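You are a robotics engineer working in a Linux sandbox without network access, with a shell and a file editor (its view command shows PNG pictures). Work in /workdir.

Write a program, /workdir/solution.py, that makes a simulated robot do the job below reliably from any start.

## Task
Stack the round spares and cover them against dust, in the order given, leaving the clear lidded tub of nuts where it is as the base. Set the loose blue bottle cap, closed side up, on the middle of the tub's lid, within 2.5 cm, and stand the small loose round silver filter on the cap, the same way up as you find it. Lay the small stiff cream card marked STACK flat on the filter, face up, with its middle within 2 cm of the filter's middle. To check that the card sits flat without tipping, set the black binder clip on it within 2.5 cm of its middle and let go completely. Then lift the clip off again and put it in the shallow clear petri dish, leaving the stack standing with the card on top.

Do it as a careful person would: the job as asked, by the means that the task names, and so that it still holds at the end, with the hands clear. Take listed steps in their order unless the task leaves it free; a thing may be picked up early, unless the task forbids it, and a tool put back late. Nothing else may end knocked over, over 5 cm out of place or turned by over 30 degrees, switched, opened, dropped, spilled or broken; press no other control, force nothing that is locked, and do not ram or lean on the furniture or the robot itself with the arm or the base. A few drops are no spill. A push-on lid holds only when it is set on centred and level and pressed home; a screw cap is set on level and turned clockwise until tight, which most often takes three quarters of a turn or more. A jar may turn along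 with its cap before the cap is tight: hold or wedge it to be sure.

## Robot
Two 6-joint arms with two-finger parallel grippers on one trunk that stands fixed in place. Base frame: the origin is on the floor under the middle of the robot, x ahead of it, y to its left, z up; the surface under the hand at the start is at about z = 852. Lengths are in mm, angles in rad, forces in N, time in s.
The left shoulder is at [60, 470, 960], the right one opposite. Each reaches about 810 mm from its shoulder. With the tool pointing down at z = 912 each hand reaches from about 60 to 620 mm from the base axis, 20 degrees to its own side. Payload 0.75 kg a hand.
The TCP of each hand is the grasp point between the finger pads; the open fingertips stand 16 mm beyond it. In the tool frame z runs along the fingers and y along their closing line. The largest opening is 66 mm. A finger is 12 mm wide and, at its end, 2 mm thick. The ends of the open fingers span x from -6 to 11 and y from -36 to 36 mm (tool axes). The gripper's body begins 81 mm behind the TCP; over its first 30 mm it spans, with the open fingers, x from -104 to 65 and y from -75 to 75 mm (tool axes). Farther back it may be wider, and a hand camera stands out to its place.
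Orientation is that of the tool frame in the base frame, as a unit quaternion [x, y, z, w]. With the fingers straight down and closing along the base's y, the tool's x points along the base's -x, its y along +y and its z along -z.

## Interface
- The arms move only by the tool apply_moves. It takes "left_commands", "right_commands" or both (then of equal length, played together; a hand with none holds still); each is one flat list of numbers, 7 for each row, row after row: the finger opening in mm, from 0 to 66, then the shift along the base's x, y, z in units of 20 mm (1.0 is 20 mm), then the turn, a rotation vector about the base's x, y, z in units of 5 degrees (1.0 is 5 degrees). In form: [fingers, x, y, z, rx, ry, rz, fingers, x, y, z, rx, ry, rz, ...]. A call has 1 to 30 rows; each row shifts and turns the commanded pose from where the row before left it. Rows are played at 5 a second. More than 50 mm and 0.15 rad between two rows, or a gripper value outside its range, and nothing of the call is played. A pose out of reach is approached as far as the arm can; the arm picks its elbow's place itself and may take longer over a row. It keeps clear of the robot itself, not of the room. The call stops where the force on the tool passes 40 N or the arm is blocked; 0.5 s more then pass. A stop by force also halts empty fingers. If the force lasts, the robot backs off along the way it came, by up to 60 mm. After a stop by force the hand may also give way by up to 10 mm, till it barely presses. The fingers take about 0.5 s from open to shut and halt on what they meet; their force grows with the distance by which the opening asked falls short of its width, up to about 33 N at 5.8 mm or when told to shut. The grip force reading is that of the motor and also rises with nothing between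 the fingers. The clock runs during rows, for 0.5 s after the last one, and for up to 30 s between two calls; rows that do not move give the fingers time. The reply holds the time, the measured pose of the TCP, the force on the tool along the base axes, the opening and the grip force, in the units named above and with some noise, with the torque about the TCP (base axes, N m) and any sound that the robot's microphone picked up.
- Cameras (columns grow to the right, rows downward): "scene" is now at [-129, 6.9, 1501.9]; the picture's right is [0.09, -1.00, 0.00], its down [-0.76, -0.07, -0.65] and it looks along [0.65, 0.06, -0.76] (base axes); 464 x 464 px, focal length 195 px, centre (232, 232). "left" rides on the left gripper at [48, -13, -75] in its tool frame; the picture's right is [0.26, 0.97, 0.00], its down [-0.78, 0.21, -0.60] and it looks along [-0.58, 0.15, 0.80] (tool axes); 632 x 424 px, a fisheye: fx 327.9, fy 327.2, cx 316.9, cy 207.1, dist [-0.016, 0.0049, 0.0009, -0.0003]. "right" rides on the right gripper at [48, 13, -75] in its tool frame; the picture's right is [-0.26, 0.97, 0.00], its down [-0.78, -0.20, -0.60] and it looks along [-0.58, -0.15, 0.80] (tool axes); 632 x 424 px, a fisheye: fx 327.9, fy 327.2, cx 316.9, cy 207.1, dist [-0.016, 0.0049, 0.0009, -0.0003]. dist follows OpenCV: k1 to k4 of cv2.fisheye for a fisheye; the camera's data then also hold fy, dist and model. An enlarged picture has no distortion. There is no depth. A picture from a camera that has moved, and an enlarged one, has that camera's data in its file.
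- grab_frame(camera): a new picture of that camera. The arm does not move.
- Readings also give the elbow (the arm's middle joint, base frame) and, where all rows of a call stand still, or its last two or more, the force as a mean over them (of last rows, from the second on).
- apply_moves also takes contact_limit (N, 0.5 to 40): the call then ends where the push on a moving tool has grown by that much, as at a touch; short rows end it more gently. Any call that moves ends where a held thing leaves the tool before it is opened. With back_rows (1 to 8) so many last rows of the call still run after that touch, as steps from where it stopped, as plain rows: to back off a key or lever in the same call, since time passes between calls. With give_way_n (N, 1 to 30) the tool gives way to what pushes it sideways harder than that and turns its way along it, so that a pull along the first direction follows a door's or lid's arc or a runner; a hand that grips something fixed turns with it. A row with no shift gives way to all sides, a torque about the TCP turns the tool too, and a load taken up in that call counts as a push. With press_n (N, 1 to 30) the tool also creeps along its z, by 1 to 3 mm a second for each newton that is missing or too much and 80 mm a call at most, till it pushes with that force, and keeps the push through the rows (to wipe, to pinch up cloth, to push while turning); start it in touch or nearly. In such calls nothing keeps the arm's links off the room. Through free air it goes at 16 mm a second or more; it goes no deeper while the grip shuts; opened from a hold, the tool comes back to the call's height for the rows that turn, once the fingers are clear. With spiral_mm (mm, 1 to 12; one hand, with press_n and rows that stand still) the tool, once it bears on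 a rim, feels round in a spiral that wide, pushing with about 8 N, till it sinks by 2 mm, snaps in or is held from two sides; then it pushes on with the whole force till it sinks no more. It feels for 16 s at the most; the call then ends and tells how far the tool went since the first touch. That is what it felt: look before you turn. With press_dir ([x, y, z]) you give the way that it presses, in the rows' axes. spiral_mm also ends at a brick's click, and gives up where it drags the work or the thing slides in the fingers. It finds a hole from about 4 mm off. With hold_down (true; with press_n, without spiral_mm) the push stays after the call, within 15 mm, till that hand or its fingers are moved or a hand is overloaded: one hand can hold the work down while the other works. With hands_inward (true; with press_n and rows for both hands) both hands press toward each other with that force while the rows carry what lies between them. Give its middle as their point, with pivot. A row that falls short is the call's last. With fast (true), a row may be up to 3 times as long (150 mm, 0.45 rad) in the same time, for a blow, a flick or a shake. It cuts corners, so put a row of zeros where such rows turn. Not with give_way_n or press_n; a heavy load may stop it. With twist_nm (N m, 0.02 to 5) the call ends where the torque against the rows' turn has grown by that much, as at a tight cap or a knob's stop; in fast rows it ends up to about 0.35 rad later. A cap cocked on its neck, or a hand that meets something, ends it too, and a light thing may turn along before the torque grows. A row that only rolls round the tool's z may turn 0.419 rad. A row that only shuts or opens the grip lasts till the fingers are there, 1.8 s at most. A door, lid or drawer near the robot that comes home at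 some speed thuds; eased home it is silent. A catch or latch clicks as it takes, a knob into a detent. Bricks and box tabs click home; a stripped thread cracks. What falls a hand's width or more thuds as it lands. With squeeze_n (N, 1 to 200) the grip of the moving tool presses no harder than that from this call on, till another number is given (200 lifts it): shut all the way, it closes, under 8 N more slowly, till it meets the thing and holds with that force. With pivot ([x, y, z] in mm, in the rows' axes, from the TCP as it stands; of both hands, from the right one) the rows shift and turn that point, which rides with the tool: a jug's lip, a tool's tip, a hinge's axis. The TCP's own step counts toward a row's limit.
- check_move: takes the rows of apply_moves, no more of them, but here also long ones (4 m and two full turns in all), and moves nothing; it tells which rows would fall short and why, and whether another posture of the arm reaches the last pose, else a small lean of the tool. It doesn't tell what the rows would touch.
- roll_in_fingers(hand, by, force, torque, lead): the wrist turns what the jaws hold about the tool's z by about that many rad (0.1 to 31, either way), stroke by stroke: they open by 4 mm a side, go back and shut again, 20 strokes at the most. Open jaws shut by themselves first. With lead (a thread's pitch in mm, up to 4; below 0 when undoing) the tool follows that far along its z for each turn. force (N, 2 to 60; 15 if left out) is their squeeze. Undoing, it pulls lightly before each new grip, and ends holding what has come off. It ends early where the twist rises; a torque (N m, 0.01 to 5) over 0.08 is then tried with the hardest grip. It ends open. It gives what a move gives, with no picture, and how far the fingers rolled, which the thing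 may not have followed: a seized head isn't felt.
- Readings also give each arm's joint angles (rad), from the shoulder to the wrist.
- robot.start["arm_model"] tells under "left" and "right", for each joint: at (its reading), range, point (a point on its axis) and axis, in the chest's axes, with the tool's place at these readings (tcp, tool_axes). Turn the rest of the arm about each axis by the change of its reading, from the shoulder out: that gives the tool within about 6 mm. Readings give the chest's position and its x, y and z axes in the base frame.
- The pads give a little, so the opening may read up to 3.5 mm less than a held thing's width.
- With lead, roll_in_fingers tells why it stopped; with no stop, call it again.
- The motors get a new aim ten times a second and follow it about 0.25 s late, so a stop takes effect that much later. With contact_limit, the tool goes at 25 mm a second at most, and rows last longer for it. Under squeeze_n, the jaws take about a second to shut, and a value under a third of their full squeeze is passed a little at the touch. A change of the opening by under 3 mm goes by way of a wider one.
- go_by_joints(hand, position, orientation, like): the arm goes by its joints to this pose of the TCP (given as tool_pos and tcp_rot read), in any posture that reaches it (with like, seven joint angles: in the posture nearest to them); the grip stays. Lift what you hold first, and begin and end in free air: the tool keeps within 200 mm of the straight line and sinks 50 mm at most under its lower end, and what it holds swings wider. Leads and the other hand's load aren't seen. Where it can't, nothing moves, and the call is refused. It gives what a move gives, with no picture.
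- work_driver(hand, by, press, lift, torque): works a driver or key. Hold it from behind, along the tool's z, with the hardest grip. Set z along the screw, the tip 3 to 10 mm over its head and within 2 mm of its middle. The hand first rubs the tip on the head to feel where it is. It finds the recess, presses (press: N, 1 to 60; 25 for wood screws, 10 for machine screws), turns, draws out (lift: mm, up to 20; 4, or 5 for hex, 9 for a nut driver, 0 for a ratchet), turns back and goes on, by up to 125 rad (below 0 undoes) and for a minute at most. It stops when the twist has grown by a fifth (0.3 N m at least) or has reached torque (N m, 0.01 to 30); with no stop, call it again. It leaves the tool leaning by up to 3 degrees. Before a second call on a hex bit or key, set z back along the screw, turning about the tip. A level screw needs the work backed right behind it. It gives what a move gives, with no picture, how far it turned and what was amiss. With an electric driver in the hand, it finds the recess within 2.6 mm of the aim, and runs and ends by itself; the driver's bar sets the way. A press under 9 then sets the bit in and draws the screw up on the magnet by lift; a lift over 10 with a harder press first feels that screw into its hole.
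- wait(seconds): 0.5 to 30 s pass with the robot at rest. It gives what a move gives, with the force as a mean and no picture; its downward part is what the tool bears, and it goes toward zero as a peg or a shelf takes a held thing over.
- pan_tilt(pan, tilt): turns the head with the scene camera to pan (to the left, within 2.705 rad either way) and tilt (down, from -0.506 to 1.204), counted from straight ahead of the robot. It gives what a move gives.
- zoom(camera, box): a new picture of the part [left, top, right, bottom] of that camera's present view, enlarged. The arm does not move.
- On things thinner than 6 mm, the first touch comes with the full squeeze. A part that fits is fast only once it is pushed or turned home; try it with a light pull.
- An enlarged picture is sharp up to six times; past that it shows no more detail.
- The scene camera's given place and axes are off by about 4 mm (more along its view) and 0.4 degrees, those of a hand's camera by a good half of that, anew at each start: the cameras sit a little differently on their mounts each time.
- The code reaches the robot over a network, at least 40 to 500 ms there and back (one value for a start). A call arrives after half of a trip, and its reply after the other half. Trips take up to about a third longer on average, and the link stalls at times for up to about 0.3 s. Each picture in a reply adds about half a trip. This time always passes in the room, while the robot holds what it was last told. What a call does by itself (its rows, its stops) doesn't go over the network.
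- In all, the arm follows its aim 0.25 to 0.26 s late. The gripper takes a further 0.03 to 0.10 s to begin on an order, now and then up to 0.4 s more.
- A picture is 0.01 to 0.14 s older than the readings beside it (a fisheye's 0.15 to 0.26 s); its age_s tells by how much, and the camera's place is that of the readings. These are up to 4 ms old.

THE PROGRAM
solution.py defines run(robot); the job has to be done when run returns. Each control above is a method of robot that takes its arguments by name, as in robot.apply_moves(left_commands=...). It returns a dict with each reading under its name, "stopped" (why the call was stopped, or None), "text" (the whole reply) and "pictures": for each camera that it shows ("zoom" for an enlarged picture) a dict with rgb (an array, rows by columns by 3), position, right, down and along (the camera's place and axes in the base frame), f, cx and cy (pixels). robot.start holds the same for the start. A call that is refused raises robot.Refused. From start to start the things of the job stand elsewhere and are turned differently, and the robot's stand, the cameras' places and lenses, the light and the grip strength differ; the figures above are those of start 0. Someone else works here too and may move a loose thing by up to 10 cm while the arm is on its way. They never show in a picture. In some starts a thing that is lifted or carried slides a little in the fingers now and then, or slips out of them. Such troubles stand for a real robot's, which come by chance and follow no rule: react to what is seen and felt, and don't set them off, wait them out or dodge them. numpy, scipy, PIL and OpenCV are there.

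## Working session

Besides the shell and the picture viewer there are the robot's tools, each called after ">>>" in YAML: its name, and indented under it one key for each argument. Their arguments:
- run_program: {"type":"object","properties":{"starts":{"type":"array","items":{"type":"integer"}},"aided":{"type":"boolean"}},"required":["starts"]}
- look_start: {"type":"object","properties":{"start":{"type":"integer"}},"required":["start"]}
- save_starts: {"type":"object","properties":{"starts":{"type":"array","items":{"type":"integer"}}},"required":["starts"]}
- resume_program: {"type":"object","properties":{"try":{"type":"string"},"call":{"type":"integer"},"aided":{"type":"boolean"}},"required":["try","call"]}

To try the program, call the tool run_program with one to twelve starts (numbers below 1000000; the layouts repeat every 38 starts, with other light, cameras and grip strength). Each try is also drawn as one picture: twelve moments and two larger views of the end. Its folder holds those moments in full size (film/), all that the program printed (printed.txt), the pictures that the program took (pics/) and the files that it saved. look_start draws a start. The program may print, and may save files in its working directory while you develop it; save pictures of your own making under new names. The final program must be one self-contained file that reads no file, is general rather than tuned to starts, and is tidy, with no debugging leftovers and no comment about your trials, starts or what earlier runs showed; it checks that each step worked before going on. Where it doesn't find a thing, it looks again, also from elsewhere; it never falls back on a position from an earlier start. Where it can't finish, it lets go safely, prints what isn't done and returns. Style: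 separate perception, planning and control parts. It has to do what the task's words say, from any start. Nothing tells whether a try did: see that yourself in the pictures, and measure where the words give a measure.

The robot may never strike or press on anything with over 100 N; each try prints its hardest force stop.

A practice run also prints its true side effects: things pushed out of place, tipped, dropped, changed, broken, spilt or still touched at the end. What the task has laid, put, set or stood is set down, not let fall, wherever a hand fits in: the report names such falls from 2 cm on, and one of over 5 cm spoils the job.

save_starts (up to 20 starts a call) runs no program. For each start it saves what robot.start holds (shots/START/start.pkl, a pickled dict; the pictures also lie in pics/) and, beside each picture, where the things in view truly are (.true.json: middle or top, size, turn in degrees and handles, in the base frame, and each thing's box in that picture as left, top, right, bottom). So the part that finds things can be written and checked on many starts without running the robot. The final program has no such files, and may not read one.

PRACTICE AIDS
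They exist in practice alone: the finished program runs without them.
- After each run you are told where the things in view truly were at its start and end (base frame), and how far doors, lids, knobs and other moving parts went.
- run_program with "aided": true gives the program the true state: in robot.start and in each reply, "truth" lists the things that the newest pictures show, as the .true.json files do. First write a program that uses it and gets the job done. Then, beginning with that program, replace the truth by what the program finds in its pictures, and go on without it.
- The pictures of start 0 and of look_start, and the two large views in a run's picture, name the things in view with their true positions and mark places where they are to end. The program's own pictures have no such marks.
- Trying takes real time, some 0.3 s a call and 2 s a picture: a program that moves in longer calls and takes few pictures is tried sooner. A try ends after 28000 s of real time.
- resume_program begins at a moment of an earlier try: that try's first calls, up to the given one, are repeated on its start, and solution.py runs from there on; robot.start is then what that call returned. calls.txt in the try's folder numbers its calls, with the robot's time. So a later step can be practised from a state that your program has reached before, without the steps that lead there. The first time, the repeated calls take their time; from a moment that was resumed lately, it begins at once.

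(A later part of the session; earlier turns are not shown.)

```bash
cd /workdir && cat src/60_control* src/70_scout*
```

```text
# ======================================================================================
# Control
# ======================================================================================

LIGHT_JOINTS = np.array([True, False, False, True, True, True])


def friction_band(model, joints):
    """Middle and half width of the range by which each joint's aim can lead it while it rests."""
    elbow, wrist, tool = model.chain(joints)
    outward = unit(np.r_[(wrist - model.shoulder)[:2], 0.0])
    levers = (np.array([elbow, wrist, tool.at]) - model.shoulder) @ outward / 1000.0
    load = levers @ [11.0, 13.0, 4.6]
    middle = [0.0, -0.0023 * load, -0.006, 0.0, 0.0, 0.0]
    half = [0.002, 0.010 + 0.0008 * abs(load), 0.008, 0.003, 0.004, 0.003]
    return np.array(middle), np.array(half)


class Link:
    """The robot, its latest readings and its cameras."""

    def __init__(self, robot):
        self.robot = robot
        self.readings = robot.start
        self.calibration = Calibration({
            side: self._tool(side).inverse() @ self._pose(robot.start["pictures"][side]) for side in SIDES})
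        self._wide = {name: self._view(name, picture) for name, picture in robot.start["pictures"].items()}

    def call(self, control, **arguments):
        try:
            reply = getattr(self.robot, control)(**arguments)
        except self.robot.Refused as refusal:
            raise Trouble(f"{control} was refused: {refusal}") from refusal
        if "left_tool_pos" in reply:
            self.readings = reply
        return reply

    def motors(self, side, tool=None):
        coarse = np.delete(self.readings[f"{side}_joint angles"], 2)
        return NOMINAL[side].sharpened(coarse, tool or self._tool(side))

    def joints(self, side):
        return self.motors(side) + self.calibration.offsets(side)

    def width(self, side):
        return self.readings[f"{side}_grip_width"]

    def picture(self, camera):
        """A full picture, placed by the readings alone."""
        picture = self.call("grab_frame", camera=camera)["pictures"][camera]
        self._wide[camera] = self._view(camera, picture)
        return self._wide[camera]

    def enlarged(self, camera, middle, half):
        """An enlarged square of the camera's view, placed by the readings alone."""
        size = self._wide[camera].size
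        half = min(max(half, size[0] / 12), size.min() / 2)
        middle = np.clip(middle, half, size - half)
        box = [float(edge) for edge in np.r_[middle - half, middle + half]]
        return self._view(camera, self.call("zoom", camera=camera, box=box)["pictures"]["zoom"])

    def outlook(self, camera):
        """What the camera covers now, without taking a picture."""
        motors = None if camera == "scene" else self.motors(camera)
        return self.calibration.corrected(replace(self._wide[camera], motors=motors))

    def close_up(self, camera, points):
        """A calibrated, enlarged picture that holds these points."""
        pixels = self.outlook(camera).project(points)
        low, high = pixels.min(0), pixels.max(0)
        view = self.calibration.corrected(self.enlarged(camera, (low + high) / 2, (high - low).max() / 2))
        if camera != "scene":
            return view
        arms = [arm_parts(self.calibration.kinematics(side), self.joints(side), self.width(side)) for side in SIDES]
        return view.behind(sum(arms, []), 0.006)

    def _tool(self, side):
        return Pose(np.array(self.readings[f"{side}_tool_pos"]),
                    Rotation.from_quat(self.readings[f"{side}_tcp_rot"]).as_matrix())

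    @staticmethod
    def _pose(picture):
        axes = np.array([picture["right"], picture["down"], picture["along"]]).T
        return Pose(np.array(picture["position"]), Rotation.from_matrix(axes).as_matrix())

    def _view(self, camera, picture):
        view = View(camera, picture["rgb"], self._pose(picture),
                    np.array([picture["f"], picture.get("fy", picture["f"])]),
                    np.array([picture["cx"], picture["cy"]]) - 0.5,
                    picture["dist"] if picture.get("model") == "fisheye" else None)
        if camera == "scene":
            return view
        tool = view.pose @ self.calibration.mounts[camera].inverse()
        return replace(view, motors=self.motors(camera, tool), opening=self.width(camera))


class Arm:
    """One arm.  Poses and joints are the calibrated ones; friction is made up for joint by joint."""

    def __init__(self, link, side):
        self.link, self.side = link, side
        self.opening = OPEN
        self._forget_aim()

    @property
    def model(self):
        return self.link.calibration.kinematics(self.side)

    @property
    def joints(self):
        return self.link.joints(self.side)

    @property
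    def pose(self):
        return self.model.forward(self.joints)

    @property
    def width(self):
        return self.link.width(self.side)

    def follow(self, path, pace=30.0, **options):
        """Go through these joint vectors, by about `pace` mm a row, easing in and out."""
        knots = np.array([self.joints, *path])
        poses = [self.model.forward(joints) for joints in knots]
        changes = np.array([a.change_to(b) for a, b in zip(poses, poses[1:])])
        lengths = np.maximum(norm(changes[:, :3]), 330.0 * np.abs(np.diff(knots, axis=0)).max(1))
        lengths = np.r_[0.0, np.cumsum(np.maximum(lengths, 330.0 * norm(changes[:, 3:])) + 1e-6)]
        rows = int(np.ceil(1.3 * lengths[-1] / pace))
        time = np.arange(1, rows + 1) / rows
        along = lengths[-1] * (time - 0.3 * np.sin(2 * np.pi * time) / (2 * np.pi))
        self._drive(np.array([np.interp(along, lengths, column) for column in knots.T]).T, **options)

    def straight(self, target, pace=20.0, **options):
        path = straight_path(self.model, self.joints, target)
        if path is None:
            raise Mishap(f"the {self.side} hand cannot go straight to {target.at.round()}")
        self.follow(path, pace, **options)

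    def swing(self, joints):
        """Go to a posture through free air, also where the wrist has to flip."""
        aim = joints - self.link.calibration.offsets(self.side)
        pose = NOMINAL[self.side].forward(aim)
        reply = self.link.call("go_by_joints", hand=self.side, position=pose.at.tolist(),
                               orientation=Rotation.from_matrix(pose.axes).as_quat().tolist(),
                               like=np.insert(aim, 2, 0.0).tolist())
        self._check(reply)
        middle, half = friction_band(self.model, joints)
        self._aim = aim
        self._lead = np.clip((joints - self.joints - middle) / half, -1.0, 1.0)

    def settle(self, target, point=(0.0, 0.0, 0.0), tolerance=1.5, lean=0.035, tries=7):
        """Bring a point of the hand to where `target` has it; the wrist does the fine work."""
        for _ in range(tries):
            miss = self._miss(self.pose, target, point)
            if norm(miss[:3]) < tolerance and norm(miss[3:]) < lean:
                break
            goal = self.wrist_posture(target, point)
            miss = self._miss(self.model.forward(goal), target, point)
            if norm(miss[:3]) > 0.9 * tolerance or norm(miss[3:]) > 0.9 * lean:
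                goal = self.model.nearest_posture(target, self.joints)
            if goal is None:
                raise Mishap(f"{target.at.round()} is out of the {self.side} hand's reach")
            self.follow([goal], pace=8.0)
        return norm(self._miss(self.pose, target, point)[:3])

    def ease(self, target, point):
        """The last few millimetres, in one slow move: by the light joints alone where they can do it."""
        goal = self.wrist_posture(target, point)
        miss = self._miss(self.model.forward(goal), target, point)
        if abs(miss[2]) > 0.6 or norm(miss[3:]) > 0.06:
            self.straight(target, 3.0)
        else:
            self.follow([goal], pace=4.0)

    def wrist_posture(self, target, point=(0.0, 0.0, 0.0)):
        """The joints that come nearest to `target` with shoulder and elbow left as they are."""
        joints, weight = self.joints, np.array([1.0, 1.0, 3.0, 25.0, 25.0, 25.0])
        for _ in range(3):
            pose, slope = self.model.forward(joints), self.model.jacobian(joints)
            slope[:3] += np.cross(slope[3:].T, pose.axes @ point).T
            slope = np.vstack([weight[:, None] * slope[:, LIGHT_JOINTS], 3.0 * np.eye(4)])
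            miss = np.r_[weight * self._miss(pose, target, point), np.zeros(4)]
            joints[LIGHT_JOINTS] += np.linalg.lstsq(slope, miss, rcond=None)[0]
        return joints

    def fingers(self, opening, rows=1, **options):
        """Open or shut the fingers evenly over so many rows."""
        openings = np.linspace(self.opening, opening, rows + 1)[1:]
        self._play([self._aim] * (rows + 2), [*openings, opening, opening], **options)

    @staticmethod
    def _miss(pose, target, point):
        return np.r_[target.outward(point) - pose.outward(point), pose.change_to(target)[3:]]

    def _drive(self, path, **options):
        """Play one row for each joint vector, with each moving joint's aim ahead by its friction."""
        start = self.joints
        middle, half = friction_band(self.model, start)
        bias = self._aim - start - middle - self._lead * half
        moving = np.abs(np.r_[[start], path] - start).max(0) > 0.0008
        aims, lead, last = [], self._lead, start
        for joints in path:
            lead = np.where(np.abs(joints - last) > 1e-5, np.sign(joints - last), lead) * moving
            middle, half = friction_band(self.model, joints)
            aims.append(joints + bias + middle + lead * half)
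            last = joints
        aims += [aims[-1]] * 2
        self._play(aims, [self.opening] * len(aims), **options)
        self._lead = np.clip((self._aim - bias - self.joints - middle) / half, -1.0, 1.0)

    def _play(self, aims, openings, **options):
        rows, pose = [], NOMINAL[self.side].forward(self._aim)
        for aim, opening in zip(aims, openings):
            change = pose.change_to(NOMINAL[self.side].forward(aim))
            parts = int(np.ceil(max(norm(change[:3]) / 48.0, norm(change[3:]) / 0.145, 1e-9)))
            rows += [np.r_[opening, change[:3] / 20.0 / parts, np.degrees(change[3:]) / 5.0 / parts]] * parts
            pose = pose.nudged(change)
        self._aim, self.opening = aims[-1], openings[-1]
        for batch in np.array_split(np.array(rows), int(np.ceil(len(rows) / 30))):
            self._check(self.link.call("apply_moves", **{f"{self.side}_commands": batch.ravel().tolist()},
                                       **options))

    def _check(self, reply):
        if reply["stopped"]:
            self._forget_aim()
            if "left the tool" in reply["stopped"]:
                raise Slip(self.side)
            raise Mishap(f"the {self.side} arm was stopped: {reply['stopped']}")

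    def _forget_aim(self):
        self._aim, self._lead = self.link.motors(self.side), np.zeros(6)


PARKED = {"left": ((280, 380, 1220), (-22, 15, 0)), "right": ((280, -380, 1220), (22, 15, 0))}


def hand_pose(at, degrees):
    """The hand at this place, with this heading, tilt and roll."""
    return Pose(np.array(at, float), hand_axes(*np.radians(degrees)))


class Mover:
    """Both arms, what they hold, and their ways through the room."""

    def __init__(self, link, room):
        self.arms = {side: Arm(link, side) for side in SIDES}
        self.planners = {side: Planner(room, side) for side in SIDES}
        self.loads = dict.fromkeys(SIDES)
        self.exits = {}  # where a hand that is close round a thing has to go before anywhere else

    def unfold(self):
        """Park the arms from where they start, high over the things, which are not known yet."""
        left = self.arms["left"]
        start = left.pose
        if start.at[1] > 480.0:
            left.straight(start.shifted([-15.0, 0.0, 0.0]))
            left.straight(Pose(np.array([start.at[0] - 15.0, 560.0, min(start.at[2], 1170.0)]), start.axes), 30.0)
            left.straight(hand_pose((215, 400, 1170), (-10, 0, 0)), 30.0)
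        for side, arm in self.arms.items():
            arm.swing(self.planners[side].posture(hand_pose(*PARKED[side])))

    def fly(self, side, hand):
        """The shortest way to a pose, from high up to high up."""
        arm = self.arms[side]
        arm.follow([arm.model.nearest_posture(hand, arm.joints)], 40.0)

    def travel(self, side, hand):
        """A way to a pose that keeps clear of the things."""
        arm, planner, load = self.arms[side], self.planners[side], self.loads[side]
        if side in self.exits:
            arm.straight(self.exits.pop(side), 7.0)
        goal = planner.posture(hand)
        if goal is None:
            raise Mishap(f"{hand.at.round()} is out of the {side} hand's reach")
        if np.abs(goal - arm.joints).max() < 0.06:
            return
        for stops in ([arm.joints, goal], [arm.joints, planner.posture(hand_pose(*PARKED[side])), goal]):
            legs = [planner.route(start, end, arm.width, load) for start, end in zip(stops, stops[1:])]
            if all(legs):
                return arm.follow(sum(legs, []), 32.0 if load else 44.0)
        raise Trouble(f"there is no clear way for the {side} arm")

    def park(self, side):
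        self.travel(side, hand_pose(*PARKED[side]))
# ======================================================================================
# Keeping track of the things
# ======================================================================================

SURVEY_POSES = {
    "left": [((350, 270, 1090), (-35, 0, 0)), ((330, 330, 1060), (-10, 15, 45)), ((400, 180, 1070), (-65, 20, -40)),
             ((500, 300, 1080), (-25, 30, 0)), ((420, 40, 1100), (-35, 45, 60)), ((380, 60, 1090), (-80, 35, -50)),
             ((300, 200, 1060), (-50, 5, 0))],
    "right": [((320, -170, 1090), (50, 0, 0)), ((340, -80, 1070), (65, 15, 40)), ((330, -130, 1060), (25, 20, -45)),
              ((460, -230, 1110), (25, 5, 0)), ((420, -60, 1090), (50, 35, 0)), ((330, -20, 1080), (70, 25, -60))]}
LOOKOUTS = [  # a hand, its pose, and the middle of the part of the bench that it sees from there
    ("right", ((470, -270, 1100), (15, 5, 0)), (580.0, -240.0)),
    ("right", ((430, -90, 1100), (42, 18, 0)), (540.0, 0.0)),
    ("right", ((290, -170, 1100), (40, 0, 0)), (370.0, -100.0)),
    ("left", ((500, 230, 1110), (-25, 15, 0)), (640.0, 170.0)),
    ("left", ((300, 170, 1100), (-45, 0, 0)), (380.0, 100.0)),
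    ("left", ((340, 370, 1100), (-15, 0, 0)), (450.0, 340.0))]
HOLDERS = {CAP: (TUB,), FILTER: (TUB, CAP), CARD: (FILTER,), CLIP: (TUB, CARD, DISH, BOX)}
IN_HAND = {  # how far a thing may have shifted along, and turned about, the hand's axes
    CAP: (3.0, 0.7, 3.0, 0.02, 0.1, 0.02), FILTER: (3.0, 0.7, 3.0, 0.02, 0.1, 0.02),
    CARD: (4.0, 0.3, 4.0, 0.03, 0.08, 0.02), CLIP: (3.0, 0.7, 3.0, 0.02, 0.02, 0.02)}


class Scout:
    """Finds out what is where, with whichever camera can tell."""

    def __init__(self, link, room, mover):
        self.link, self.room, self.mover = link, room, mover
        self.eyes = Eyes(link)
        self.tiles = []
        self.last_seen = {}
        self.screened = set()  # the things that only a hand's camera could find
        self.doubts = []  # things, and poses in which they seemed to be but were not met

    def survey(self):
        """Map the bench, and calibrate the arms and the cameras on that map."""
        calibration = self.link.calibration
        self.link.call("pan_tilt", pan=0.0, tilt=0.75)
        wide = self.link.picture("scene")
        tiles = [self.link.enlarged("scene", wide.project(middle), 0.0) for middle in TILE_MIDDLES]
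        calibration.set_map(tiles)
        for side in SIDES:
            matched = 0
            for pose in SURVEY_POSES[side]:
                self.mover.fly(side, hand_pose(*pose))
                matched += calibration.learn(self.link.picture(side), (15, 3) if matched else (40, 8, 3))
            self.mover.fly(side, hand_pose(*PARKED[side]))
        for view in list(calibration.sightings):
            calibration.learn(view, (3,))
        note('misfit', [round(calibration.misfit(side), 4) for side in SIDES], len(calibration.sightings))  # dev
        if max(map(calibration.misfit, SIDES)) > 0.01:
            raise Trouble("the cameras could not be calibrated")
        self.tiles = [calibration.corrected(view) for view in tiles]
        toolbox = find_toolbox(calibration.corrected(wide), self.room.bench)
        if toolbox:
            self.record(*toolbox)

    def record(self, shape, pose):
        self.room.places[shape], self.last_seen[shape] = pose, pose.at
        self.screened.discard(shape)

    def doubt(self, shape):
        self.doubts.append((shape, self.room.places[shape]))
        self.screened.discard(shape)

    def locate(self, shape):
        """Make sure of a thing's place; if it is not where it was, search for it."""
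        if shape in self.screened and shape in self.room.places:
            return
        known = self.room.places.pop(shape, None)
        if known:
            pose = self.remeasure("scene", shape, known)
            if pose:
                return self.record(shape, pose)
            support = self.room.support_of(shape, known.at)
            if support and shape is not CARD:
                self.locate(support)
        self._search(shape)

    def remeasure(self, camera, shape, pose):
        """The thing's pose as this camera has it, if that is near the one expected; else None."""
        if camera == "scene":
            fit = self.eyes.measure(camera, shape, Leeway(pose, shape.standing(3.5)))
            note('scene', shape.name, fit.quality, fit.pose.at - pose.at, np.degrees(wrap(fit.pose.yaw - pose.yaw)))  # dev
            return fit.pose if self._belief(shape, fit) > 0.8 * CONVINCING[shape] else None
        play, depth = (3.5, 3.5) if self.mover.arms[camera].pose.axes[2, 2] > -0.3 else (2.5, 1.5)
        fit = self.eyes.measure(camera, shape, Leeway(pose, shape.standing(play) + np.r_[depth * UP, 0.0, 0.0, 0.0]))
        note('close', shape.name, fit.quality, fit.pose.at - pose.at, np.degrees(wrap(fit.pose.yaw - pose.yaw)))  # dev
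        return fit.pose if fit.quality > PRESENT else None

    def confirm(self, camera, shape, pose):
        """The same; it is a mishap if the thing seems to be gone, unless a search has led back to this place."""
        seen, known = self.remeasure(camera, shape, pose), self.room.places[shape]
        if seen or self._doubted(shape, known) or (shape is not CLIP and self.remeasure("scene", shape, known)):
            return seen or pose
        self.doubt(shape)
        raise Mishap(f"the {shape.name} is not where it was")

    def grip_seen(self, side, offset):
        """The hand's pose in the frame of the thing that it holds, or None if that is not seen there.

        The hand's camera sees the card edge on, so that is left to the scene camera, to which the
        hand seems `offset` short of its readings."""
        shape, grip, _ = self.mover.loads[side]
        hand = self.mover.arms[side].pose
        camera, least = side, PRESENT
        if shape is CARD:
            hand, camera, least = hand.shifted(-offset), "scene", 0.42
        pose, pivot = hand @ grip.hand.inverse(), hand @ Pose(PINCH)
        fit = self.eyes.measure(camera, shape, *(Leeway(pose, widening * np.array(IN_HAND[shape]), pivot)
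                                                 for widening in (0.35, 1.0, 2.5)))
        note('held', shape.name, fit.quality, pose.change_to(fit.pose)[:3], np.degrees(pose.change_to(fit.pose)[3:] @ hand.axes), self.mover.arms[side].width)  # dev
        return fit.pose.inverse() @ hand if fit.quality > least else None

    def _doubted(self, shape, pose):
        return sum(other is shape and is_same(shape, pose, place) for other, place in self.doubts)

    def _belief(self, shape, fit):
        return fit.quality - 0.15 * self._doubted(shape, fit.pose)

    def _search(self, shape):
        best, camera = Fit(None, 0.0), None
        for views in self._viewpoints(shape):
            fits = [Fit(fit.pose, self._belief(shape, fit))
                    for places in self._surfaces(shape) for fit in search(shape, views, places)]
            note('search', shape.name, views[0].camera, [(round(f.quality, 2), f.pose.at.round().tolist()) for f in sorted(fits, key=lambda f: -f.quality)[:3]])  # dev
            for fit in fits:
                if fit.quality > best.quality:
                    best, camera = fit, views[0].camera
            if best.quality > CONVINCING[shape]:
                break
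        if best.quality < CONVINCING[shape] * (0.7 if shape in (CLIP, DISH, BOX) else 1.0):
            raise Trouble(f"the {shape.name} cannot be found")
        self.record(shape, best.pose)
        if camera != "scene":
            self.screened.add(shape)

    def _surfaces(self, shape):
        """The grids of places at which the thing could stand."""
        def round_about(middle, reach):
            places = level_grid([(value - reach, value + reach) for value in middle[:2]], middle[2], shape.step)
            return places[norm(places - middle) < reach]

        if shape is BOX:
            return [round_about(np.r_[self.room.places[CARD].at[:2], self.room.bench], 120.0)]
        level = self.room.bench + (BOX.height if shape is CARD else 0.0)
        holders = [holder for holder in HOLDERS.get(shape, ()) if holder in self.room.places and shape in self.last_seen]
        return ([level_grid(SEARCH_AREA, level, shape.step).reshape(-1, 3)]
                + [round_about(self.room.top_of(holder), holder.radius) for holder in holders])

    def _viewpoints(self, shape):
        """Sets of pictures to search, from the handiest to those for which a hand has to move."""
        hint = self.last_seen.get(shape)
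        if shape is BOX:
            hint = self.room.places[CARD].at - BOX.height / 2 * UP
        if hint is None:
            yield self.tiles
            hint = self.room.places[BOX].at + [150.0, 0.0, 0.0] if BOX in self.room.places else TILE_MIDDLES.mean(0)
        else:
            yield [self.eyes.tile("scene", hint, min(150.0 + shape.radius, 210.0))]
            yield [self.eyes.tile("scene", middle) for middle in TILE_MIDDLES]
        for side, pose, middle in sorted(LOOKOUTS, key=lambda lookout: norm(lookout[2] - hint[:2])):
            if not self.mover.loads[side]:
                self.mover.travel(side, hand_pose(*pose))
                spots = np.r_[middle, self.room.bench] + 75.0 * spokes(4, 0.5)
                views = [self.eyes.tile(side, spot, 100.0) for spot in spots]
                self.mover.park(side)
                yield views
```

```bash
cd /workdir && cat src/80_handler* src/90_job* dev/x_spy.py dev/x6.py dev/mkres.py
```

```text
# ======================================================================================
# Handling the things
# ======================================================================================

SQUEEZE = 20.0
WIDTH = {CAP: (42.0, 52.0), FILTER: (32.0, 42.0), CARD: (-5.0, 5.0), CLIP: (22.5, 28.0)}  # as read, when held well
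HOVER = {CAP: 9.0, FILTER: 9.0, CARD: 12.0, CLIP: 9.0}  # the height of the last look before it is set down
PRECISION = {CAP: 2.5, FILTER: 1.5, CARD: 1.2, CLIP: 1.2}


class Handler:
    """Takes things, sets them down and slides the card, watching how each goes."""

    def __init__(self, room, mover, scout):
        self.room, self.mover, self.scout = room, mover, scout

    def take(self, side, shape, plan):
        arm, grip = self.mover.arms[side], plan.grip
        pose = self._reach_for(side, shape, plan) @ grip.yielding
        hand = pose.inverse() @ arm.pose
        arm.fingers(0.0, 6 if shape is CARD else 1, squeeze_n=SQUEEZE)
        note('width', arm.width)  # dev
        if not self._holds(side, shape):
            self.scout.doubt(shape)
            arm.fingers(grip.opening)
            raise Mishap(f"the fingers did not close on the {shape.name}")
        centred = hand @ Pose(np.array([0.0, hand.inward(grip.hand.at)[1], 0.0]))
        self.mover.loads[side] = Load(shape, Grip(centred, grip.opening), pose)
        del self.room.places[shape], self.mover.exits[side]
        arm.ease(raised(arm.pose, 8.0), PINCH)
        arm.straight(backed_off(arm.pose, 20.0).shifted(20.0 * UP), 10.0)
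        probe('lifted', shape)  # dev
        self._check_load(side)

    def set_down(self, side, pose, landmark=None):
        """Set the load down in this pose, as seen beside a landmark that is close to it."""
        arm, (shape, grip, _) = self.mover.arms[side], self.mover.loads[side]
        offset, balance = np.zeros(3), balance_point(shape)
        self.mover.travel(side, place_poses(shape, pose, grip)[0])
        if landmark:
            mark = self.room.places[landmark]
            offset = self.scout.confirm(side, landmark, mark).at - mark.at
        grip = self._check_load(side, offset)
        miss = arm.settle(raised(pose.shifted(offset) @ grip.hand, HOVER[shape]), grip.hand.inward(balance),
                          PRECISION[shape])
        note('settle', miss)  # dev
        if landmark:
            offset = (self.scout.remeasure(side, landmark, mark.shifted(offset)) or mark.shifted(offset)).at - mark.at
        grip = self._check_load(side, offset)
        target = raised(pose.shifted(offset) @ grip.hand, -0.7)
        arm.ease(target, grip.hand.inward(balance))
        note('eased', arm.pose.outward(grip.hand.inward(balance)) - target.outward(grip.hand.inward(balance)))  # dev
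        probe('down', shape)  # dev
        reached = arm.pose @ grip.hand.inverse()
        self.mover.loads[side], self.mover.exits[side] = None, place_poses(shape, reached, grip)[2]
        self.scout.record(shape, resting(shape, self.room.landing(shape, pose.outward(balance)), reached.yaw))
        arm.fingers(release_opening(shape, pose, grip))

    def put_back(self, side):
        self.set_down(side, self.mover.loads[side].origin)

    def lose(self, side):
        """Take note that the load is gone, and where to look for it."""
        load, self.mover.loads[side] = self.mover.loads[side], None
        if load:
            self.scout.last_seen[load.shape] = np.r_[self.mover.arms[side].pose.at[:2], self.room.bench]

    def stroke(self, side, hand, shift):
        """Press on the card with the shut fingers in this pose, and draw them along."""
        arm = self.mover.arms[side]
        arm.fingers(0.0, squeeze_n=SQUEEZE)
        self.mover.travel(side, raised(hand, 30.0))
        arm.settle(raised(hand, 9.0), TIP, 3.0)
        arm.ease(raised(hand, -5.0), TIP)
        note('pressed', arm.pose.outward(TIP) - hand.outward(TIP), shift)  # dev
        arm.straight(arm.pose.shifted(shift), 5.0)
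        note('dragged', arm.pose.outward(TIP) - hand.outward(TIP))  # dev
        arm.ease(raised(arm.pose, 30.0), TIP)

    def _reach_for(self, side, shape, plan):
        """Bring the open fingers round a thing; gives its pose as last seen."""
        arm, grip = self.mover.arms[side], plan.grip
        camera = "scene" if shape is CARD else side
        if arm.opening != grip.opening:
            arm.fingers(grip.opening)
        self.mover.travel(side, pick_poses(shape, plan.pose, grip)[0])
        pose = self.scout.confirm(camera, shape, plan.pose)
        self.mover.exits[side], ready, _ = pick_poses(shape, pose, grip)
        arm.straight(ready, 14.0)
        miss = arm.settle(ready, PINCH)
        note('settle', miss)  # dev
        if camera == side:
            pose = self.scout.remeasure(camera, shape, pose) or pose
        hand = pick_poses(shape, pose, grip)[2]
        arm.ease(hand, PINCH)
        note('eased', arm.pose.outward(PINCH) - hand.outward(PINCH))  # dev
        if shape is CLIP:  # it is so low that the tips have to touch down beside it
            arm.settle(hand, PINCH, 1.5, tries=2)
            arm.ease(raised(arm.pose, -2.0), PINCH)
            note('dipped', arm.pose.outward(PINCH) - hand.outward(PINCH))  # dev
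        return pose

    def _holds(self, side, shape):
        return WIDTH[shape][0] < self.mover.arms[side].width < WIDTH[shape][1]

    def _check_load(self, side, offset=0.0):
        """Make sure that the load is still in the fingers; gives the grip as it is now."""
        load = self.mover.loads[side]
        hand = self.scout.grip_seen(side, offset)
        if self.mover.arms[side].width < WIDTH[load.shape][0] - 8.0 or (load.shape is CARD and hand is None):
            raise Slip(side)
        hand = hand or load.grip.hand
        if load.shape is CLIP:  # the tips cannot have got below the surface that it was taken from
            hand = hand.shifted(max(0.0, -0.5 - hand.outward(TIP)[2]) * UP)
        self.mover.loads[side] = load._replace(grip=load.grip._replace(hand=hand))
        return self.mover.loads[side].grip
# ======================================================================================
# The job
# ======================================================================================


class Step(NamedTuple):
    shape: Shape
    support: Shape
    within: float  # how far from the support's middle the thing may end
    landmark: Shape  # what the hand's camera aims by
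    builds_on: int = None  # the earlier step that still has to hold


STEPS = (Step(CAP, TUB, 21.5, TUB),
         Step(FILTER, CAP, 8.0, CAP, 0),
         Step(CARD, FILTER, 12.0, CAP, 1),
         Step(CLIP, CARD, 20.0, CARD, 2),
         Step(CLIP, DISH, 25.0, DISH, 2),
         Step(CARD, FILTER, 15.0, CAP, 1))  # a last look at the stack
CARRIER = "left"
ROUNDS, MISHAPS = 45, 12


class Job:
    """Works through the steps in rounds, each of which begins with a look at how things stand."""

    def __init__(self, robot):
        self.link = Link(robot)
        self.room = Room(self.link.calibration)
        self.mover = Mover(self.link, self.room)
        self.scout = Scout(self.link, self.room, self.mover)
        self.handler = Handler(self.room, self.mover, self.scout)
        self.done = 0

    def work(self):
        self.mover.unfold()
        self.scout.survey()
        for shape in (TUB, CAP, FILTER, DISH, CARD, BOX, CLIP):
            self.scout.locate(shape)
        mishaps = 0
        for _ in range(ROUNDS):
            try:
                self._round(STEPS[self.done])
            except Mishap as mishap:
                mishaps += 1
                if isinstance(mishap, Slip):
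                    self.handler.lose(mishap.side)
                note('MISHAP', mishap); probe('mishap', STEPS[self.done].shape)  # dev
                if mishaps == MISHAPS:
                    raise
                print(f"{mishap}; trying again")
            if self.done == len(STEPS):
                return
        raise Trouble("the attempts have run out")

    def give_up(self):
        """Put down what the hands hold, and take them out of the way."""
        for side in SIDES:
            try:
                if self.mover.loads[side]:
                    self.handler.put_back(side)
                self.mover.park(side)
            except Trouble as trouble:
                print(f"The {side} hand could not be cleared: {trouble}")

    def _round(self, step):
        for side in SIDES:
            load = self.mover.loads[side]
            if load and (side, load.shape) != (CARRIER, step.shape):
                self.handler.put_back(side)
            self.mover.park(side)
        if not self.mover.loads[CARRIER] and self._holds(step):
            note('DONE', step.shape.name, step.support.name); probe('done', step.shape)  # dev
            self.done += 1
        elif step.builds_on is not None and not self._holds(STEPS[step.builds_on]):
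            self.done = step.builds_on
        else:
            self._bring(step)

    def _holds(self, step):
        self.scout.locate(step.shape)
        return self.room.rests_on(step.shape, step.support, step.within)

    def _spot_on(self, support):
        """Where a thing's weight is to rest on this support."""
        if support is CARD:
            return self.room.top_of(FILTER) + CARD.height * UP
        top = self.room.top_of(support)
        if support is TUB:  # a far tub is used a little on its near side
            inward = (self.mover.planners[CARRIER].model.shoulder - top) * [1.0, 1.0, 0.0]
            return top + unit(inward) * np.clip(norm(inward) - 675.0, 0.0, 15.0)
        return top

    def _bring(self, step):
        shape, planner = step.shape, self.mover.planners[CARRIER]
        if step.support in (TUB, DISH):
            self.scout.locate(step.support)
        spot = self._spot_on(step.support)
        if not self.mover.loads[CARRIER]:
            if shape is CARD and self.room.support_of(CARD) is BOX:
                self.scout.locate(BOX)
            plan = planner.transfer(shape, spot)
            note('plan', shape.name, cost_of(plan))  # dev
            if self._prepare(shape, spot, plan):
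                return
            if plan is None:
                raise Trouble(f"no hand can bring the {shape.name} to the {step.support.name}")
            self.handler.take(CARRIER, shape, plan)
        plan = planner.place(shape, self.mover.loads[CARRIER].grip, spot, self.mover.arms[CARRIER].joints)
        note('place', shape.name, cost_of(plan))  # dev
        if plan is None:
            self.handler.put_back(CARRIER)
            raise Mishap(f"the {shape.name} could not be set on the {step.support.name} as it was held")
        self.handler.set_down(CARRIER, plan.pose, step.landmark)

    def _prepare(self, shape, spot, plan):
        """Make the job easier where this plan, or the clip's after it, is awkward; tells if anything was moved."""
        planner = self.mover.planners[CARRIER]
        if shape is not CARD:
            return cost_of(plan) > DEAR and self._relay(shape, planner, spot, cost_of(plan))
        if cost_of(plan) > DEAR and self._slide_card(spot, cost_of(plan)):
            return True
        return plan is not None and self._free_clip(planner.place(CARD, plan.grip, spot).pose)

    def _free_clip(self, card):
        """Bring the clip to a better spot now, if the card would hinder that once it lies in this pose."""
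        self.scout.locate(CLIP)
        later = self.room.supposing(CARD, card)
        taker = Planner(later, CARRIER)
        cost = cost_of(taker.transfer(CLIP, card.at))
        if self.room.support_of(CLIP) or cost < DEAR:
            return False
        cost = min(cost, *(cost_of(Planner(later, side).relay(CLIP, taker, card.at)) for side in SIDES))
        note('clip later', cost)  # dev
        return cost > DEAR and self._relay(CLIP, taker, card.at, cost - 1.5)

    def _relay(self, shape, taker, spot, cost):
        """Bring a thing to a bare spot, if the way over it costs less than `cost`; tells if it was moved."""
        plans = {side: planner.relay(shape, taker, spot) for side, planner in self.mover.planners.items()}
        side = min(SIDES, key=lambda side: cost_of(plans[side]))
        note('relay', side, cost_of(plans[side]), plans[side] and plans[side].pose.at)  # dev
        if cost_of(plans[side]) >= cost:
            return False
        self.handler.take(side, shape, self.mover.planners[side].pick(shape, plans[side].grip))
        self.handler.set_down(side, plans[side].pose)
        return True

    def _slide_card(self, spot, cost):
        """The same for the card: one stroke towards a place where it juts out from the box and can be pinched."""
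        card, box = self.room.places[CARD], self.room.places[BOX]
        if self.room.support_of(CARD) is not BOX:
            return False
        goals = [(cost_of(Planner(self.room.supposing(CARD, goal), CARRIER).transfer(CARD, spot))
                  + 1.0 + norm(goal.at - card.at) / 100.0, goal) for goal in jutting_poses(card, box)]
        note('slide', [(round(c, 1), (g.at - card.at).round()) for c, g in goals])  # dev
        for _, goal in sorted((pair for pair in goals if pair[0] < cost), key=lambda pair: pair[0]):
            start, end = card_stroke(card, box, goal)
            plans = {side: planner.stroke(start, end) for side, planner in self.mover.planners.items()}
            side = min(SIDES, key=lambda side: cost_of(plans[side]))
            if plans[side]:
                self.handler.stroke(side, plans[side].pose, end - start)
                return True
        return False


def run(robot):
    job = Job(robot)
    spy(job)  # dev
    try:
        job.work()
        print("The stack stands with the card on top, and the clip is in the dish.")
    except Trouble as trouble:
        print(f"Stopped: {trouble}")
        note('TROUBLE', trouble)  # dev
        job.give_up()
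        for step in STEPS[job.done:-1] or STEPS[-1:]:
            print(f"Not done: the {step.shape.name} on the {step.support.name}")
    finally:  # dev
        finish(job)  # dev
import pickle, time, json
np.set_printoptions(suppress=True,linewidth=200,precision=2)
D=np.radians
LOG=open('log.txt','a'); STATE={'views':[],'n':0}
NAMES={'tub':'tub lid','cap':'cap','filter':'spare filter','card':'sample card','clip':'binder clip','dish':'weighing dish','glove box':'box of nitrile gloves'}
def note(*a):
    l=STATE.get('link')
    print('[%d t%.0f v%d]'%(STATE['n'],l.readings['t'] if l else 0,len(STATE['views'])-1),*[('%.2f'%x if isinstance(x,float) else x) for x in a],file=LOG,flush=True)
def conv(o):
    if isinstance(o,View): return {'__view':1,**{k:conv(v) for k,v in o.__dict__.items()}}
    if isinstance(o,Pose): return {'__pose':1,'at':o.at,'axes':o.axes}
    if isinstance(o,(list,tuple)): return [conv(x) for x in o]
    if isinstance(o,dict): return {k:conv(v) for k,v in o.items()}
    return o
def dumpviews(name,obj): pickle.dump(conv(obj),open(name,'wb'))
def spy(job):
    link=job.link; STATE['link']=link; STATE['job']=job
    link.truths={t['name']:t for t in link.robot.start.get('truth') or []}
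    call=link.call
    def c(*a,**k):
        STATE['n']+=1
        r=call(*a,**k)
        for t in r.get('truth') or []: link.truths[t['name']]=t
        if a[0]=='apply_moves':
            s='left' if 'left_commands' in k else 'right'; F=r[s+'_force']
            if norm(np.array(F))>27 or r['stopped']: note('force',s,F,'q3',r[s+'_joint angles'][3])
        return r
    link.call=c
    eyes=job.scout.eyes; close=eyes.close_up
    def cu(camera,shape,pose):
        v=close(camera,shape,pose)
        STATE['views'].append({'view':v,'shape':shape.name,'pose':pose,'truth':dict(link.truths),'hand':{s:a.pose for s,a in job.mover.arms.items()},'n':STATE['n']}); return v
    eyes.close_up=cu
def true(job,shape):
    t=job.link.truths.get(NAMES[shape.name])
    return t and (t.get('centre') or t.get('top'),t['yaw'],t.get('tilt'),t.get('foot_top_z'))
def probe(what,shape):
    job=STATE['job']
    if not job.link.truths: return
    if what!='done':
        side=[s for s in SIDES if job.mover.loads[s]]
        job.scout.eyes.close_up('scene',shape,job.room.places.get(shape) or job.mover.arms[side[0] if side else 'left'].pose)
    note('TRUE',what,*[(s.name,true(job,s)) for s in {CAP:[CAP,TUB],FILTER:[FILTER,CAP],CARD:[CARD,FILTER],CLIP:[CLIP,CARD]}[shape]])
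def finish(job):
    note('cpu',time.process_time())
    dumpviews('views.pkl',{'looks':STATE['views'],'survey':job.scout.tiles,'errors':job.link.calibration.errors,'mounts':job.link.calibration.mounts,'places':{s.name:p for s,p in job.room.places.items()}})
def push(job,side,sg,length,tilt,extra,pace,off=90,gap=9,step=2.):
    d=sg*np.array([0,1.,0])
    arm=job.mover.arms[side]; card=tp(job,CARD); box=tp(job,BOX); job.room.places[CARD]=card; job.room.places[BOX]=box
    start=card.at-(extent(CARD,card,d)+gap)*d
    axes=hand_axes(np.pi/2-D(off),D(tilt)); tip=TIP
    hand=Pose(start-axes@tip,axes)
    arm.fingers(0.,squeeze_n=20.)
    job.mover.travel(side,raised(hand,30.)); arm.settle(raised(hand,10.),tip,2.5)
    zs=[]
    for k in range(12):
        z=arm.pose.outward(tip)[2]; arm.ease(raised(arm.pose,-step),tip); zs.append(arm.pose.outward(tip)[2]-start[2])
        if z-arm.pose.outward(tip)[2]<.4*step: break
    if extra: arm.ease(raised(arm.pose,-extra),tip)
    p0=arm.pose.outward(tip)
    arm.straight(arm.pose.shifted(length*d),pace)
    c=tp(job,CARD); note('tilt',tilt,'extra',extra,'pace',pace,'at',p0-start,'went',arm.pose.outward(tip)-p0,'card',c.at-card.at,np.degrees(c.yaw-card.yaw),'box',tp(job,BOX).at-box.at,'rel',(c.at-box.at)[1])
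    arm.ease(raised(arm.pose,30.),tip)
    return (c.at-box.at)[1]
def run(robot):
    job=resumed(robot)
    try:
        sg=1
        for tilt,extra,pace in [(42,0,1.5),(42,2,1.5),(42,2,3),(42,2,6),(42,4,2),(42,1,1),(35,2,2),(50,2,2),(42,0,1.),(42,2,1.5)]:
            rel=push(job,'right',sg,45,tilt,extra,pace)
            sg=1 if rel<=2 else -1
    finally: finish(job); print(open('log.txt').read())
from t9 import *
d=load('/workdir/runs/'+sys.argv[1]+'/views.pkl')
open('x_state.py','w').write('ERRORS=%r\nPLACES=%r\n'%(d['errors'].tolist(),{k:(p.at.tolist(),float(p.yaw)) for k,p in d['places'].items()})+'''
def resumed(robot):
    pics={c:robot.grab_frame(camera=c)['pictures'][c] for c in ('scene','left','right')}
    start=dict(robot.wait(seconds=0.5)); start['pictures']=pics
    class R:
        def __getattr__(self,n): return start if n=='start' else getattr(robot,n)
    job=Job(R()); spy(job); c=job.link.calibration; c.errors=np.array(ERRORS); c.scene_pose=Link._pose(pics['scene'])
    for s in (TUB,CAP,FILTER,CARD,BOX,CLIP,DISH):
        if s.name in PLACES: job.scout.record(s,level_pose(*PLACES[s.name]))
    for a in job.mover.arms.values(): a.swing(a.joints)
    return job
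def tp(job,s):
    job.scout.eyes.tile('scene',np.array([400,-250,900.]),200)
    t=true(job,s); return level_pose([t[0][0],t[0][1],918 if s is CARD else 852],D(t[1]))
''')
```

```bash
cd /workdir && cat dev/looks.py dev/t9.py dev/util.py && grep -n "card\|slide\|MISHAP\|box" runs/016_start5/log.txt | cut -c1-260 | head -60; cat src/20_calibration.py | head -60
```

```text
from t9 import *
SH['glove box']=BOX
d=load('/workdir/runs/'+sys.argv[1]+'/views.pkl'); L=d['looks']; idx=[int(a) for a in sys.argv[2:]] or range(len(L)); ims=[]
for i in idx:
    l=L[i]; v=l['view']; s=SH[l['shape']]
    im=draw(v,dots=[edges_of(v,s,l['pose'])],gamma=.8)
    if v.hidden is not None: cv2.drawContours(im,cv2.findContours(v.hidden.astype(np.uint8),0,1)[0],-1,(0,255,0),1)
    im=cv2.resize(im,(380,380),interpolation=cv2.INTER_AREA); cv2.putText(im,'%d %s %s'%(i,v.camera,s.name),(3,14),0,.5,(255,255,0),1,cv2.LINE_AA); ims.append(im)
show(ims,4)
from util import *
NAMES={'tub':'tub lid','cap':'cap','filter':'spare filter','card':'sample card','clip':'binder clip','dish':'weighing dish'}
SH={s.name:s for s in(TUB,CAP,FILTER,CARD,CLIP,DISH)}
def true_pose(T,n):
    t=T[NAMES[n]]; c=t.get('centre') or t['top']
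    return level_pose([c[0],c[1],918 if n=='card' else 852],np.radians(t['yaw']-90*(n=='clip')))
def edges_of(v,s,p): return p.outward(s.edges[s.seen(p.inward(v.pose.at)),:3])
def crop(v,s,p,size=300,dots=True,text=None,gamma=.8,m=1.25):
    u=v.project(p.outward(s.bounds())); c=(u.min(0)+u.max(0))/2; h=(u.max(0)-u.min(0)).max()/2*m; k=size/(2*h)
    im=cv2.warpAffine(v.rgb,np.array([[k,0,size/2-k*c[0]],[0,k,size/2-k*c[1]]]),(size,size),flags=cv2.INTER_CUBIC)
    im=(255*(im/255.)**gamma).astype(np.uint8)
    if dots:
        for q in (v.project(edges_of(v,s,p))-c)*k+size/2: cv2.circle(im,(int(q[0]*16),int(q[1]*16)),10,(255,0,0),-1,cv2.LINE_AA,4)
    if text: cv2.putText(im,text,(3,14),0,.45,(255,255,0),1,cv2.LINE_AA)
    return im
if __name__=='__main__':
  n=sys.argv[1]; s=SH[n]; ims=[]
  for run in sorted(glob.glob('../runs/009_start*')):
    d=load(run+'/survey.pkl'); cal=calib(d); tp=true_pose(d['truth'],n); t0=time.time(); F=[]
    step={'tub':5,'card':5,'dish':3}.get(n,2.5)
    G=level_grid(((220,780),(-400,520)),tp.at[2],step).reshape(-1,3)
    for v in d['tiles']:
        v=cal.corrected(v); F+=[(q,p,v) for q,p in candidates(v,s,G,step)]
    F.sort(key=lambda f:-f[0]); good=[f for f in F if norm(f[1].at-tp.at)<12]; bad=[f for f in F if norm(f[1].at-tp.at)>=12]
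    print(run[-7:],'t %.1f'%(time.time()-t0),'true',[('%.2f'%q,(p.at-tp.at)[:2].round(1).tolist(),int(np.degrees(wrap(p.yaw-tp.yaw,s.symmetry))) if s.symmetry else '') for q,p,v in good[:2]],'false',[('%.2f'%q,p.at[:2].round().tolist()) for q,p,v in bad[:2]])
    for L in(good,bad):
        ims.append(crop(L[0][2],s,L[0][1],250,text='%s %.2f'%(run[-7:],L[0][0])) if L else np.zeros((250,250,3),np.uint8))
  show(ims,6)
import sys,pickle,glob,os,time
sys.path.insert(0,'/workdir/dev')
from sol import *
np.set_printoptions(suppress=True,linewidth=200,precision=2)
def load(f):
    def conv(o):
        if isinstance(o,dict):
            if '__view' in o: return View(**{k:conv(v) for k,v in o.items() if k!='__view'})
            if '__pose' in o: return Pose(o['at'],o['axes'])
            return {k:conv(v) for k,v in o.items()}
        if isinstance(o,list): return [conv(x) for x in o]
        return o
    return conv(pickle.load(open(f,'rb')))
def ring(c,r,z,n=72):
    a=np.linspace(0,2*np.pi,n); return np.c_[c[0]+r*np.cos(a),c[1]+r*np.sin(a),np.full(n,z)]
def draw(view,lines=(),dots=(),scale=1,gamma=1,text=None):
    im=view.rgb if gamma==1 else (255*(view.rgb/255.)**gamma).astype(np.uint8)
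    im=cv2.resize(im,None,fx=scale,fy=scale,interpolation=cv2.INTER_CUBIC).copy()
    for l in lines:
        u=(view.project(l)+.5)*scale-.5; cv2.polylines(im,[(u*16).astype(np.int32)],False,(255,0,0),1,cv2.LINE_AA,4)
    for l in dots:
        for u in ((view.project(l)+.5)*scale-.5).reshape(-1,2): cv2.circle(im,(int(u[0]*16),int(u[1]*16)),12,(255,0,0),-1,cv2.LINE_AA,4)
    if text: cv2.putText(im,text,(3,14),cv2.FONT_HERSHEY_SIMPLEX,.45,(255,255,0),1,cv2.LINE_AA)
    return im
def show(ims,cols=4,size=None,out='/workdir/view/a.png'):
    if size: ims=[cv2.resize(i,(size,int(i.shape[0]*size/i.shape[1])),interpolation=cv2.INTER_AREA) for i in ims]
    h=max(i.shape[0] for i in ims); w=max(i.shape[1] for i in ims); rows=(len(ims)+cols-1)//cols
    M=np.zeros((h*rows,w*min(cols,len(ims)),3),np.uint8)
    for k,i in enumerate(ims):
        if i.ndim==2: i=np.dstack([i]*3)
        M[k//cols*h:k//cols*h+i.shape[0],k%cols*w:k%cols*w+i.shape[1]]=i
    cv2.imwrite(out,M[...,::-1])
def calib(d):
    c=Calibration(d['mounts']); c.errors=d['errors']; c.scene_pose=d['tiles'][0].pose; return c
def free_pose(cal,v):
    v=cal.corrected(v); p0=v.pose
    for reach in (8,3,3):
        s=cal._sight(v,reach)
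        if s is None: return None
        own,sr=s; P=cal._spots(sr,cal.errors)
        r=least_squares(lambda x:(unit(v.pose.nudged(x).inward(P))-own).ravel()/.002,np.zeros(6),loss='soft_l1',x_scale=[1,1,1,.005,.005,.005])
        v=replace(v,pose=v.pose.nudged(r.x))
    return p0.change_to(v.pose),len(own),np.sqrt(np.diag(np.linalg.inv(r.jac.T@r.jac)))*np.std(r.fun)
7:[44 t72 v-1] search card scene [(np.float64(0.7), [370.0, -208.0, 918.0]), (np.float64(0.46), [534.0, -33.0, 918.0]), (np.float64(0.44), [568.0, -58.0, 918.0])]
8:[45 t72 v-1] search glove box scene [(np.float64(0.38), [372.0, -272.0, 852.0]), (np.float64(0.25), [398.0, -267.0, 852.0]), (np.float64(0.24), [281.0, -274.0, 852.0])]
52:[97 t190 v24] scene card 0.79 [0.06 0.   0.  ] 0.07
54:[99 t190 v26] scene glove box 0.37 [-0.16  0.17  0.  ] -0.11
55:[99 t190 v26] plan card 2.32
57:[104 t208 v28] scene card 0.32 [-1.78 -5.41  0.  ] 0.37
58:[105 t208 v29] scene card 0.31 [-1.76 -5.45  0.  ] 0.32
59:[105 t208 v29] MISHAP the card is not where it was
60:[106 t208 v30] TRUE mishap ('card', ([381.0, -290.0, 918.0], -90.0, 0, [918.0, 918.0])) ('filter', ([540.0, 128.0, 1011.0], 3.0, 0, [1000.0, 1022.0]))
61:[109 t220 v31] scene card 0.32 [-1.8  -5.42  0.  ] 0.34
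62:[110 t220 v31] search card scene [(np.float64(0.51), [372.0, -293.0, 918.0]), (np.float64(0.41), [526.0, -121.0, 918.0]), (np.float64(0.4), [387.0, -293.0, 918.0])]
63:[119 t220 v31] search card scene [(np.float64(0.69), [381.0, -293.0, 918.0]), (np.float64(0.51), [368.0, -293.0, 918.0]), (np.float64(0.46), [392.0, -293.0, 918.0])]
65:[121 t220 v33] scene glove box 0.38 [ 0.37 -2.79  0.  ] 0.12
66:[121 t220 v33] plan card inf
67:[121 t220 v33] slide [(np.float64(4.0), array([-0., 89.,  0.])), (np.float64(inf), array([-53.,  -0.,   0.])), (np.float64(inf), array([  0., -51.,   0.])), (np.float64(inf), array([35.,  0.,  0.]))]
70:[132 t268 v34] scene card 0.16 [ 1.5  -1.62  0.  ] -0.36
71:[133 t268 v34] search card scene [(np.float64(0.5), [372.0, -274.0, 918.0]), (np.float64(0.49), [383.0, -274.0, 918.0]), (np.float64(0.42), [568.0, -156.0, 918.0])]
72:[142 t268 v34] search card scene [(np.float64(0.54), [371.0, -274.0, 918.0]), (np.float64(0.51), [383.0, -274.0, 918.0]), (np.float64(0.45), [387.0, -274.0, 918.0])]
74:[144 t268 v36] scene glove box 0.36 [ 0.17 -0.3   0.  ] 0.06
75:[144 t268 v36] plan card inf
76:[144 t268 v36] slide [(np.float64(3.8), array([-0., 70.,  0.])), (np.float64(6.6), array([-43.,  -0.,   0.])), (np.float64(inf), array([  0., -70.,   0.])), (np.float64(inf), array([45.,  0.,  0.]))]
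79:[153 t310 v37] scene card 0.17 [-0.55 -0.43  0.  ] 0.26
80:[154 t310 v37] search card scene [(np.float64(0.53), [509.0, -121.0, 918.0]), (np.float64(0.52), [569.0, -121.0, 918.0]), (np.float64(0.51), [387.0, -235.0, 918.0])]
82:[155 t310 v38] plan card 3.24
84:[158 t322 v40] scene card 0.69 [0.04 0.11 0.  ] -0.18
88:[166 t338 v41] TRUE lifted ('card', ([382.0, -232.0, 918.0], -91.0, 0, [918.0, 918.0])) ('filter', ([540.0, 128.0, 1011.0], 3.0, 0, [1000.0, 1022.0]))
89:[167 t338 v42] held card 0.56 [ 9.88 14.46  0.07] [-8.73 -3.96  2.36] 0.00
90:[167 t338 v42] place card 0.95
92:[170 t344 v44] held card 0.14 [-0.34  0.35 -0.24] [ 0.34  1.09 -0.15] 0.00
93:[170 t344 v44] MISHAP the left hand has lost what it held
94:[171 t344 v45] TRUE mishap ('card', ([382.0, -232.0, 918.0], -91.0, 0, [918.0, 918.0])) ('filter', ([540.0, 128.0, 1011.0], 3.0, 0, [1000.0, 1022.0]))
95:[173 t352 v45] search card scene [(np.float64(0.45), [535.0, -33.0, 918.0]), (np.float64(0.41), [542.0, -33.0, 918.0]), (np.float64(0.36), [543.0, -33.0, 918.0])]
96:[182 t352 v45] search card scene [(np.float64(0.51), [387.0, -235.0, 918.0]), (np.float64(0.48), [371.0, -235.0, 918.0]), (np.float64(0.43), [568.0, -121.0, 918.0])]
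97:[188 t363 v45] search card left [(np.float64(0.12), [341.0, 103.0, 918.0]), (np.float64(0.09), [340.0, 80.0, 918.0]), (np.float64(0.09), [340.0, 80.0, 918.0])]
98:[194 t373 v45] search card right [(np.float64(0.27), [539.0, -86.0, 918.0]), (np.float64(0.25), [565.0, -60.0, 918.0]), (np.float64(0.21), [580.0, -104.0, 918.0])]
99:[200 t382 v45] search card left [(np.float64(0.13), [612.0, 37.0, 918.0]), (np.float64(0.12), [509.0, 127.0, 918.0]), (np.float64(0.1), [541.0, 153.0, 918.0])]
100:[206 t388 v45] search card left []
101:[212 t396 v45] search card right [(np.float64(0.27), [381.0, -212.0, 918.0]), (np.float64(0.27), [381.0, -196.0, 918.0]), (np.float64(0.2), [369.0, -217.0, 918.0])]
102:[218 t404 v45] search card right [(np.float64(0.35), [552.0, -155.0, 918.0]), (np.float64(0.35), [580.0, -256.0, 918.0]), (np.float64(0.32), [463.0, -289.0, 918.0])]
103:[218 t404 v45] TROUBLE the card cannot be found
# ======================================================================================
# Perception: self-calibration on the bench's mottled pattern
# ======================================================================================

CELL = 2.0
BENCH_AREA = ((200.0, 860.0), (-500.0, 620.0))


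def level_grid(area, height, cell):
    xs, ys = (np.arange(low, high, cell) for low, high in area)
    return np.stack([*np.meshgrid(xs, ys, indexing="ij"), np.full((len(xs), len(ys)), height)], -1)


BENCH_GRID = level_grid(BENCH_AREA, BENCH_Z, CELL)


def sample(image, pixels):
    """Values of an image at an array (rows x columns x 2) of sub-pixel places."""
    pixels = pixels.astype(np.float32)
    return cv2.remap(image, pixels[..., 0], pixels[..., 1], cv2.INTER_LINEAR,
                     borderMode=cv2.BORDER_REPLICATE)


def sample_all(image, pixels):
    """The same for a list of places of any length."""
    rows = pixels.reshape(len(pixels), -1, 2)
    values = np.concatenate([sample(image, part) for part in np.array_split(rows, len(rows) // 30000 + 1)])
    return values.reshape(pixels.shape[:-1] + image.shape[2:])


def blur(image, sigma):
    return cv2.GaussianBlur(image, (0, 0), sigma)


def disc(radius):
    return cv2.getStructuringElement(cv2.MORPH_ELLIPSE, (2 * round(radius) + 1,) * 2)


def grow(mask, pixels):
    return cv2.dilate(mask.astype(np.uint8), disc(pixels)) > 0


def brightness(view):
    return np.log(view.rgb.astype(np.float32).mean(-1) + 4.0)


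def bench_pattern(view, grid):
    """The band-passed picture laid on the bench, and where it shows bare bench."""
    pixels = view.project(grid)
    valid = view.shows(grid, 3.0) & (unit(grid - view.pose.at)[..., 2] < -0.3)
    if view.hidden is not None:
        valid &= sample(grow(view.hidden, 6).astype(np.uint8), pixels) == 0
    shade = sample(blur(brightness(view), 0.8), pixels)
    if valid.any():
        odd = np.abs(shade - np.percentile(shade[valid], 30)) > 0.75
        valid &= ~grow(odd & valid, 2)
    weight = valid.astype(np.float32)
    fine, coarse = (blur(shade * weight, s) / (blur(weight, s) + 1e-4) for s in (1.0, 8.0))
    return np.clip(fine - coarse, -0.3, 0.3) * weight, valid
```

```bash
cd /workdir/dev && python3 looks.py 016_start5 24 28 32 34 35 37 40 41
```

```text
(no output)
```

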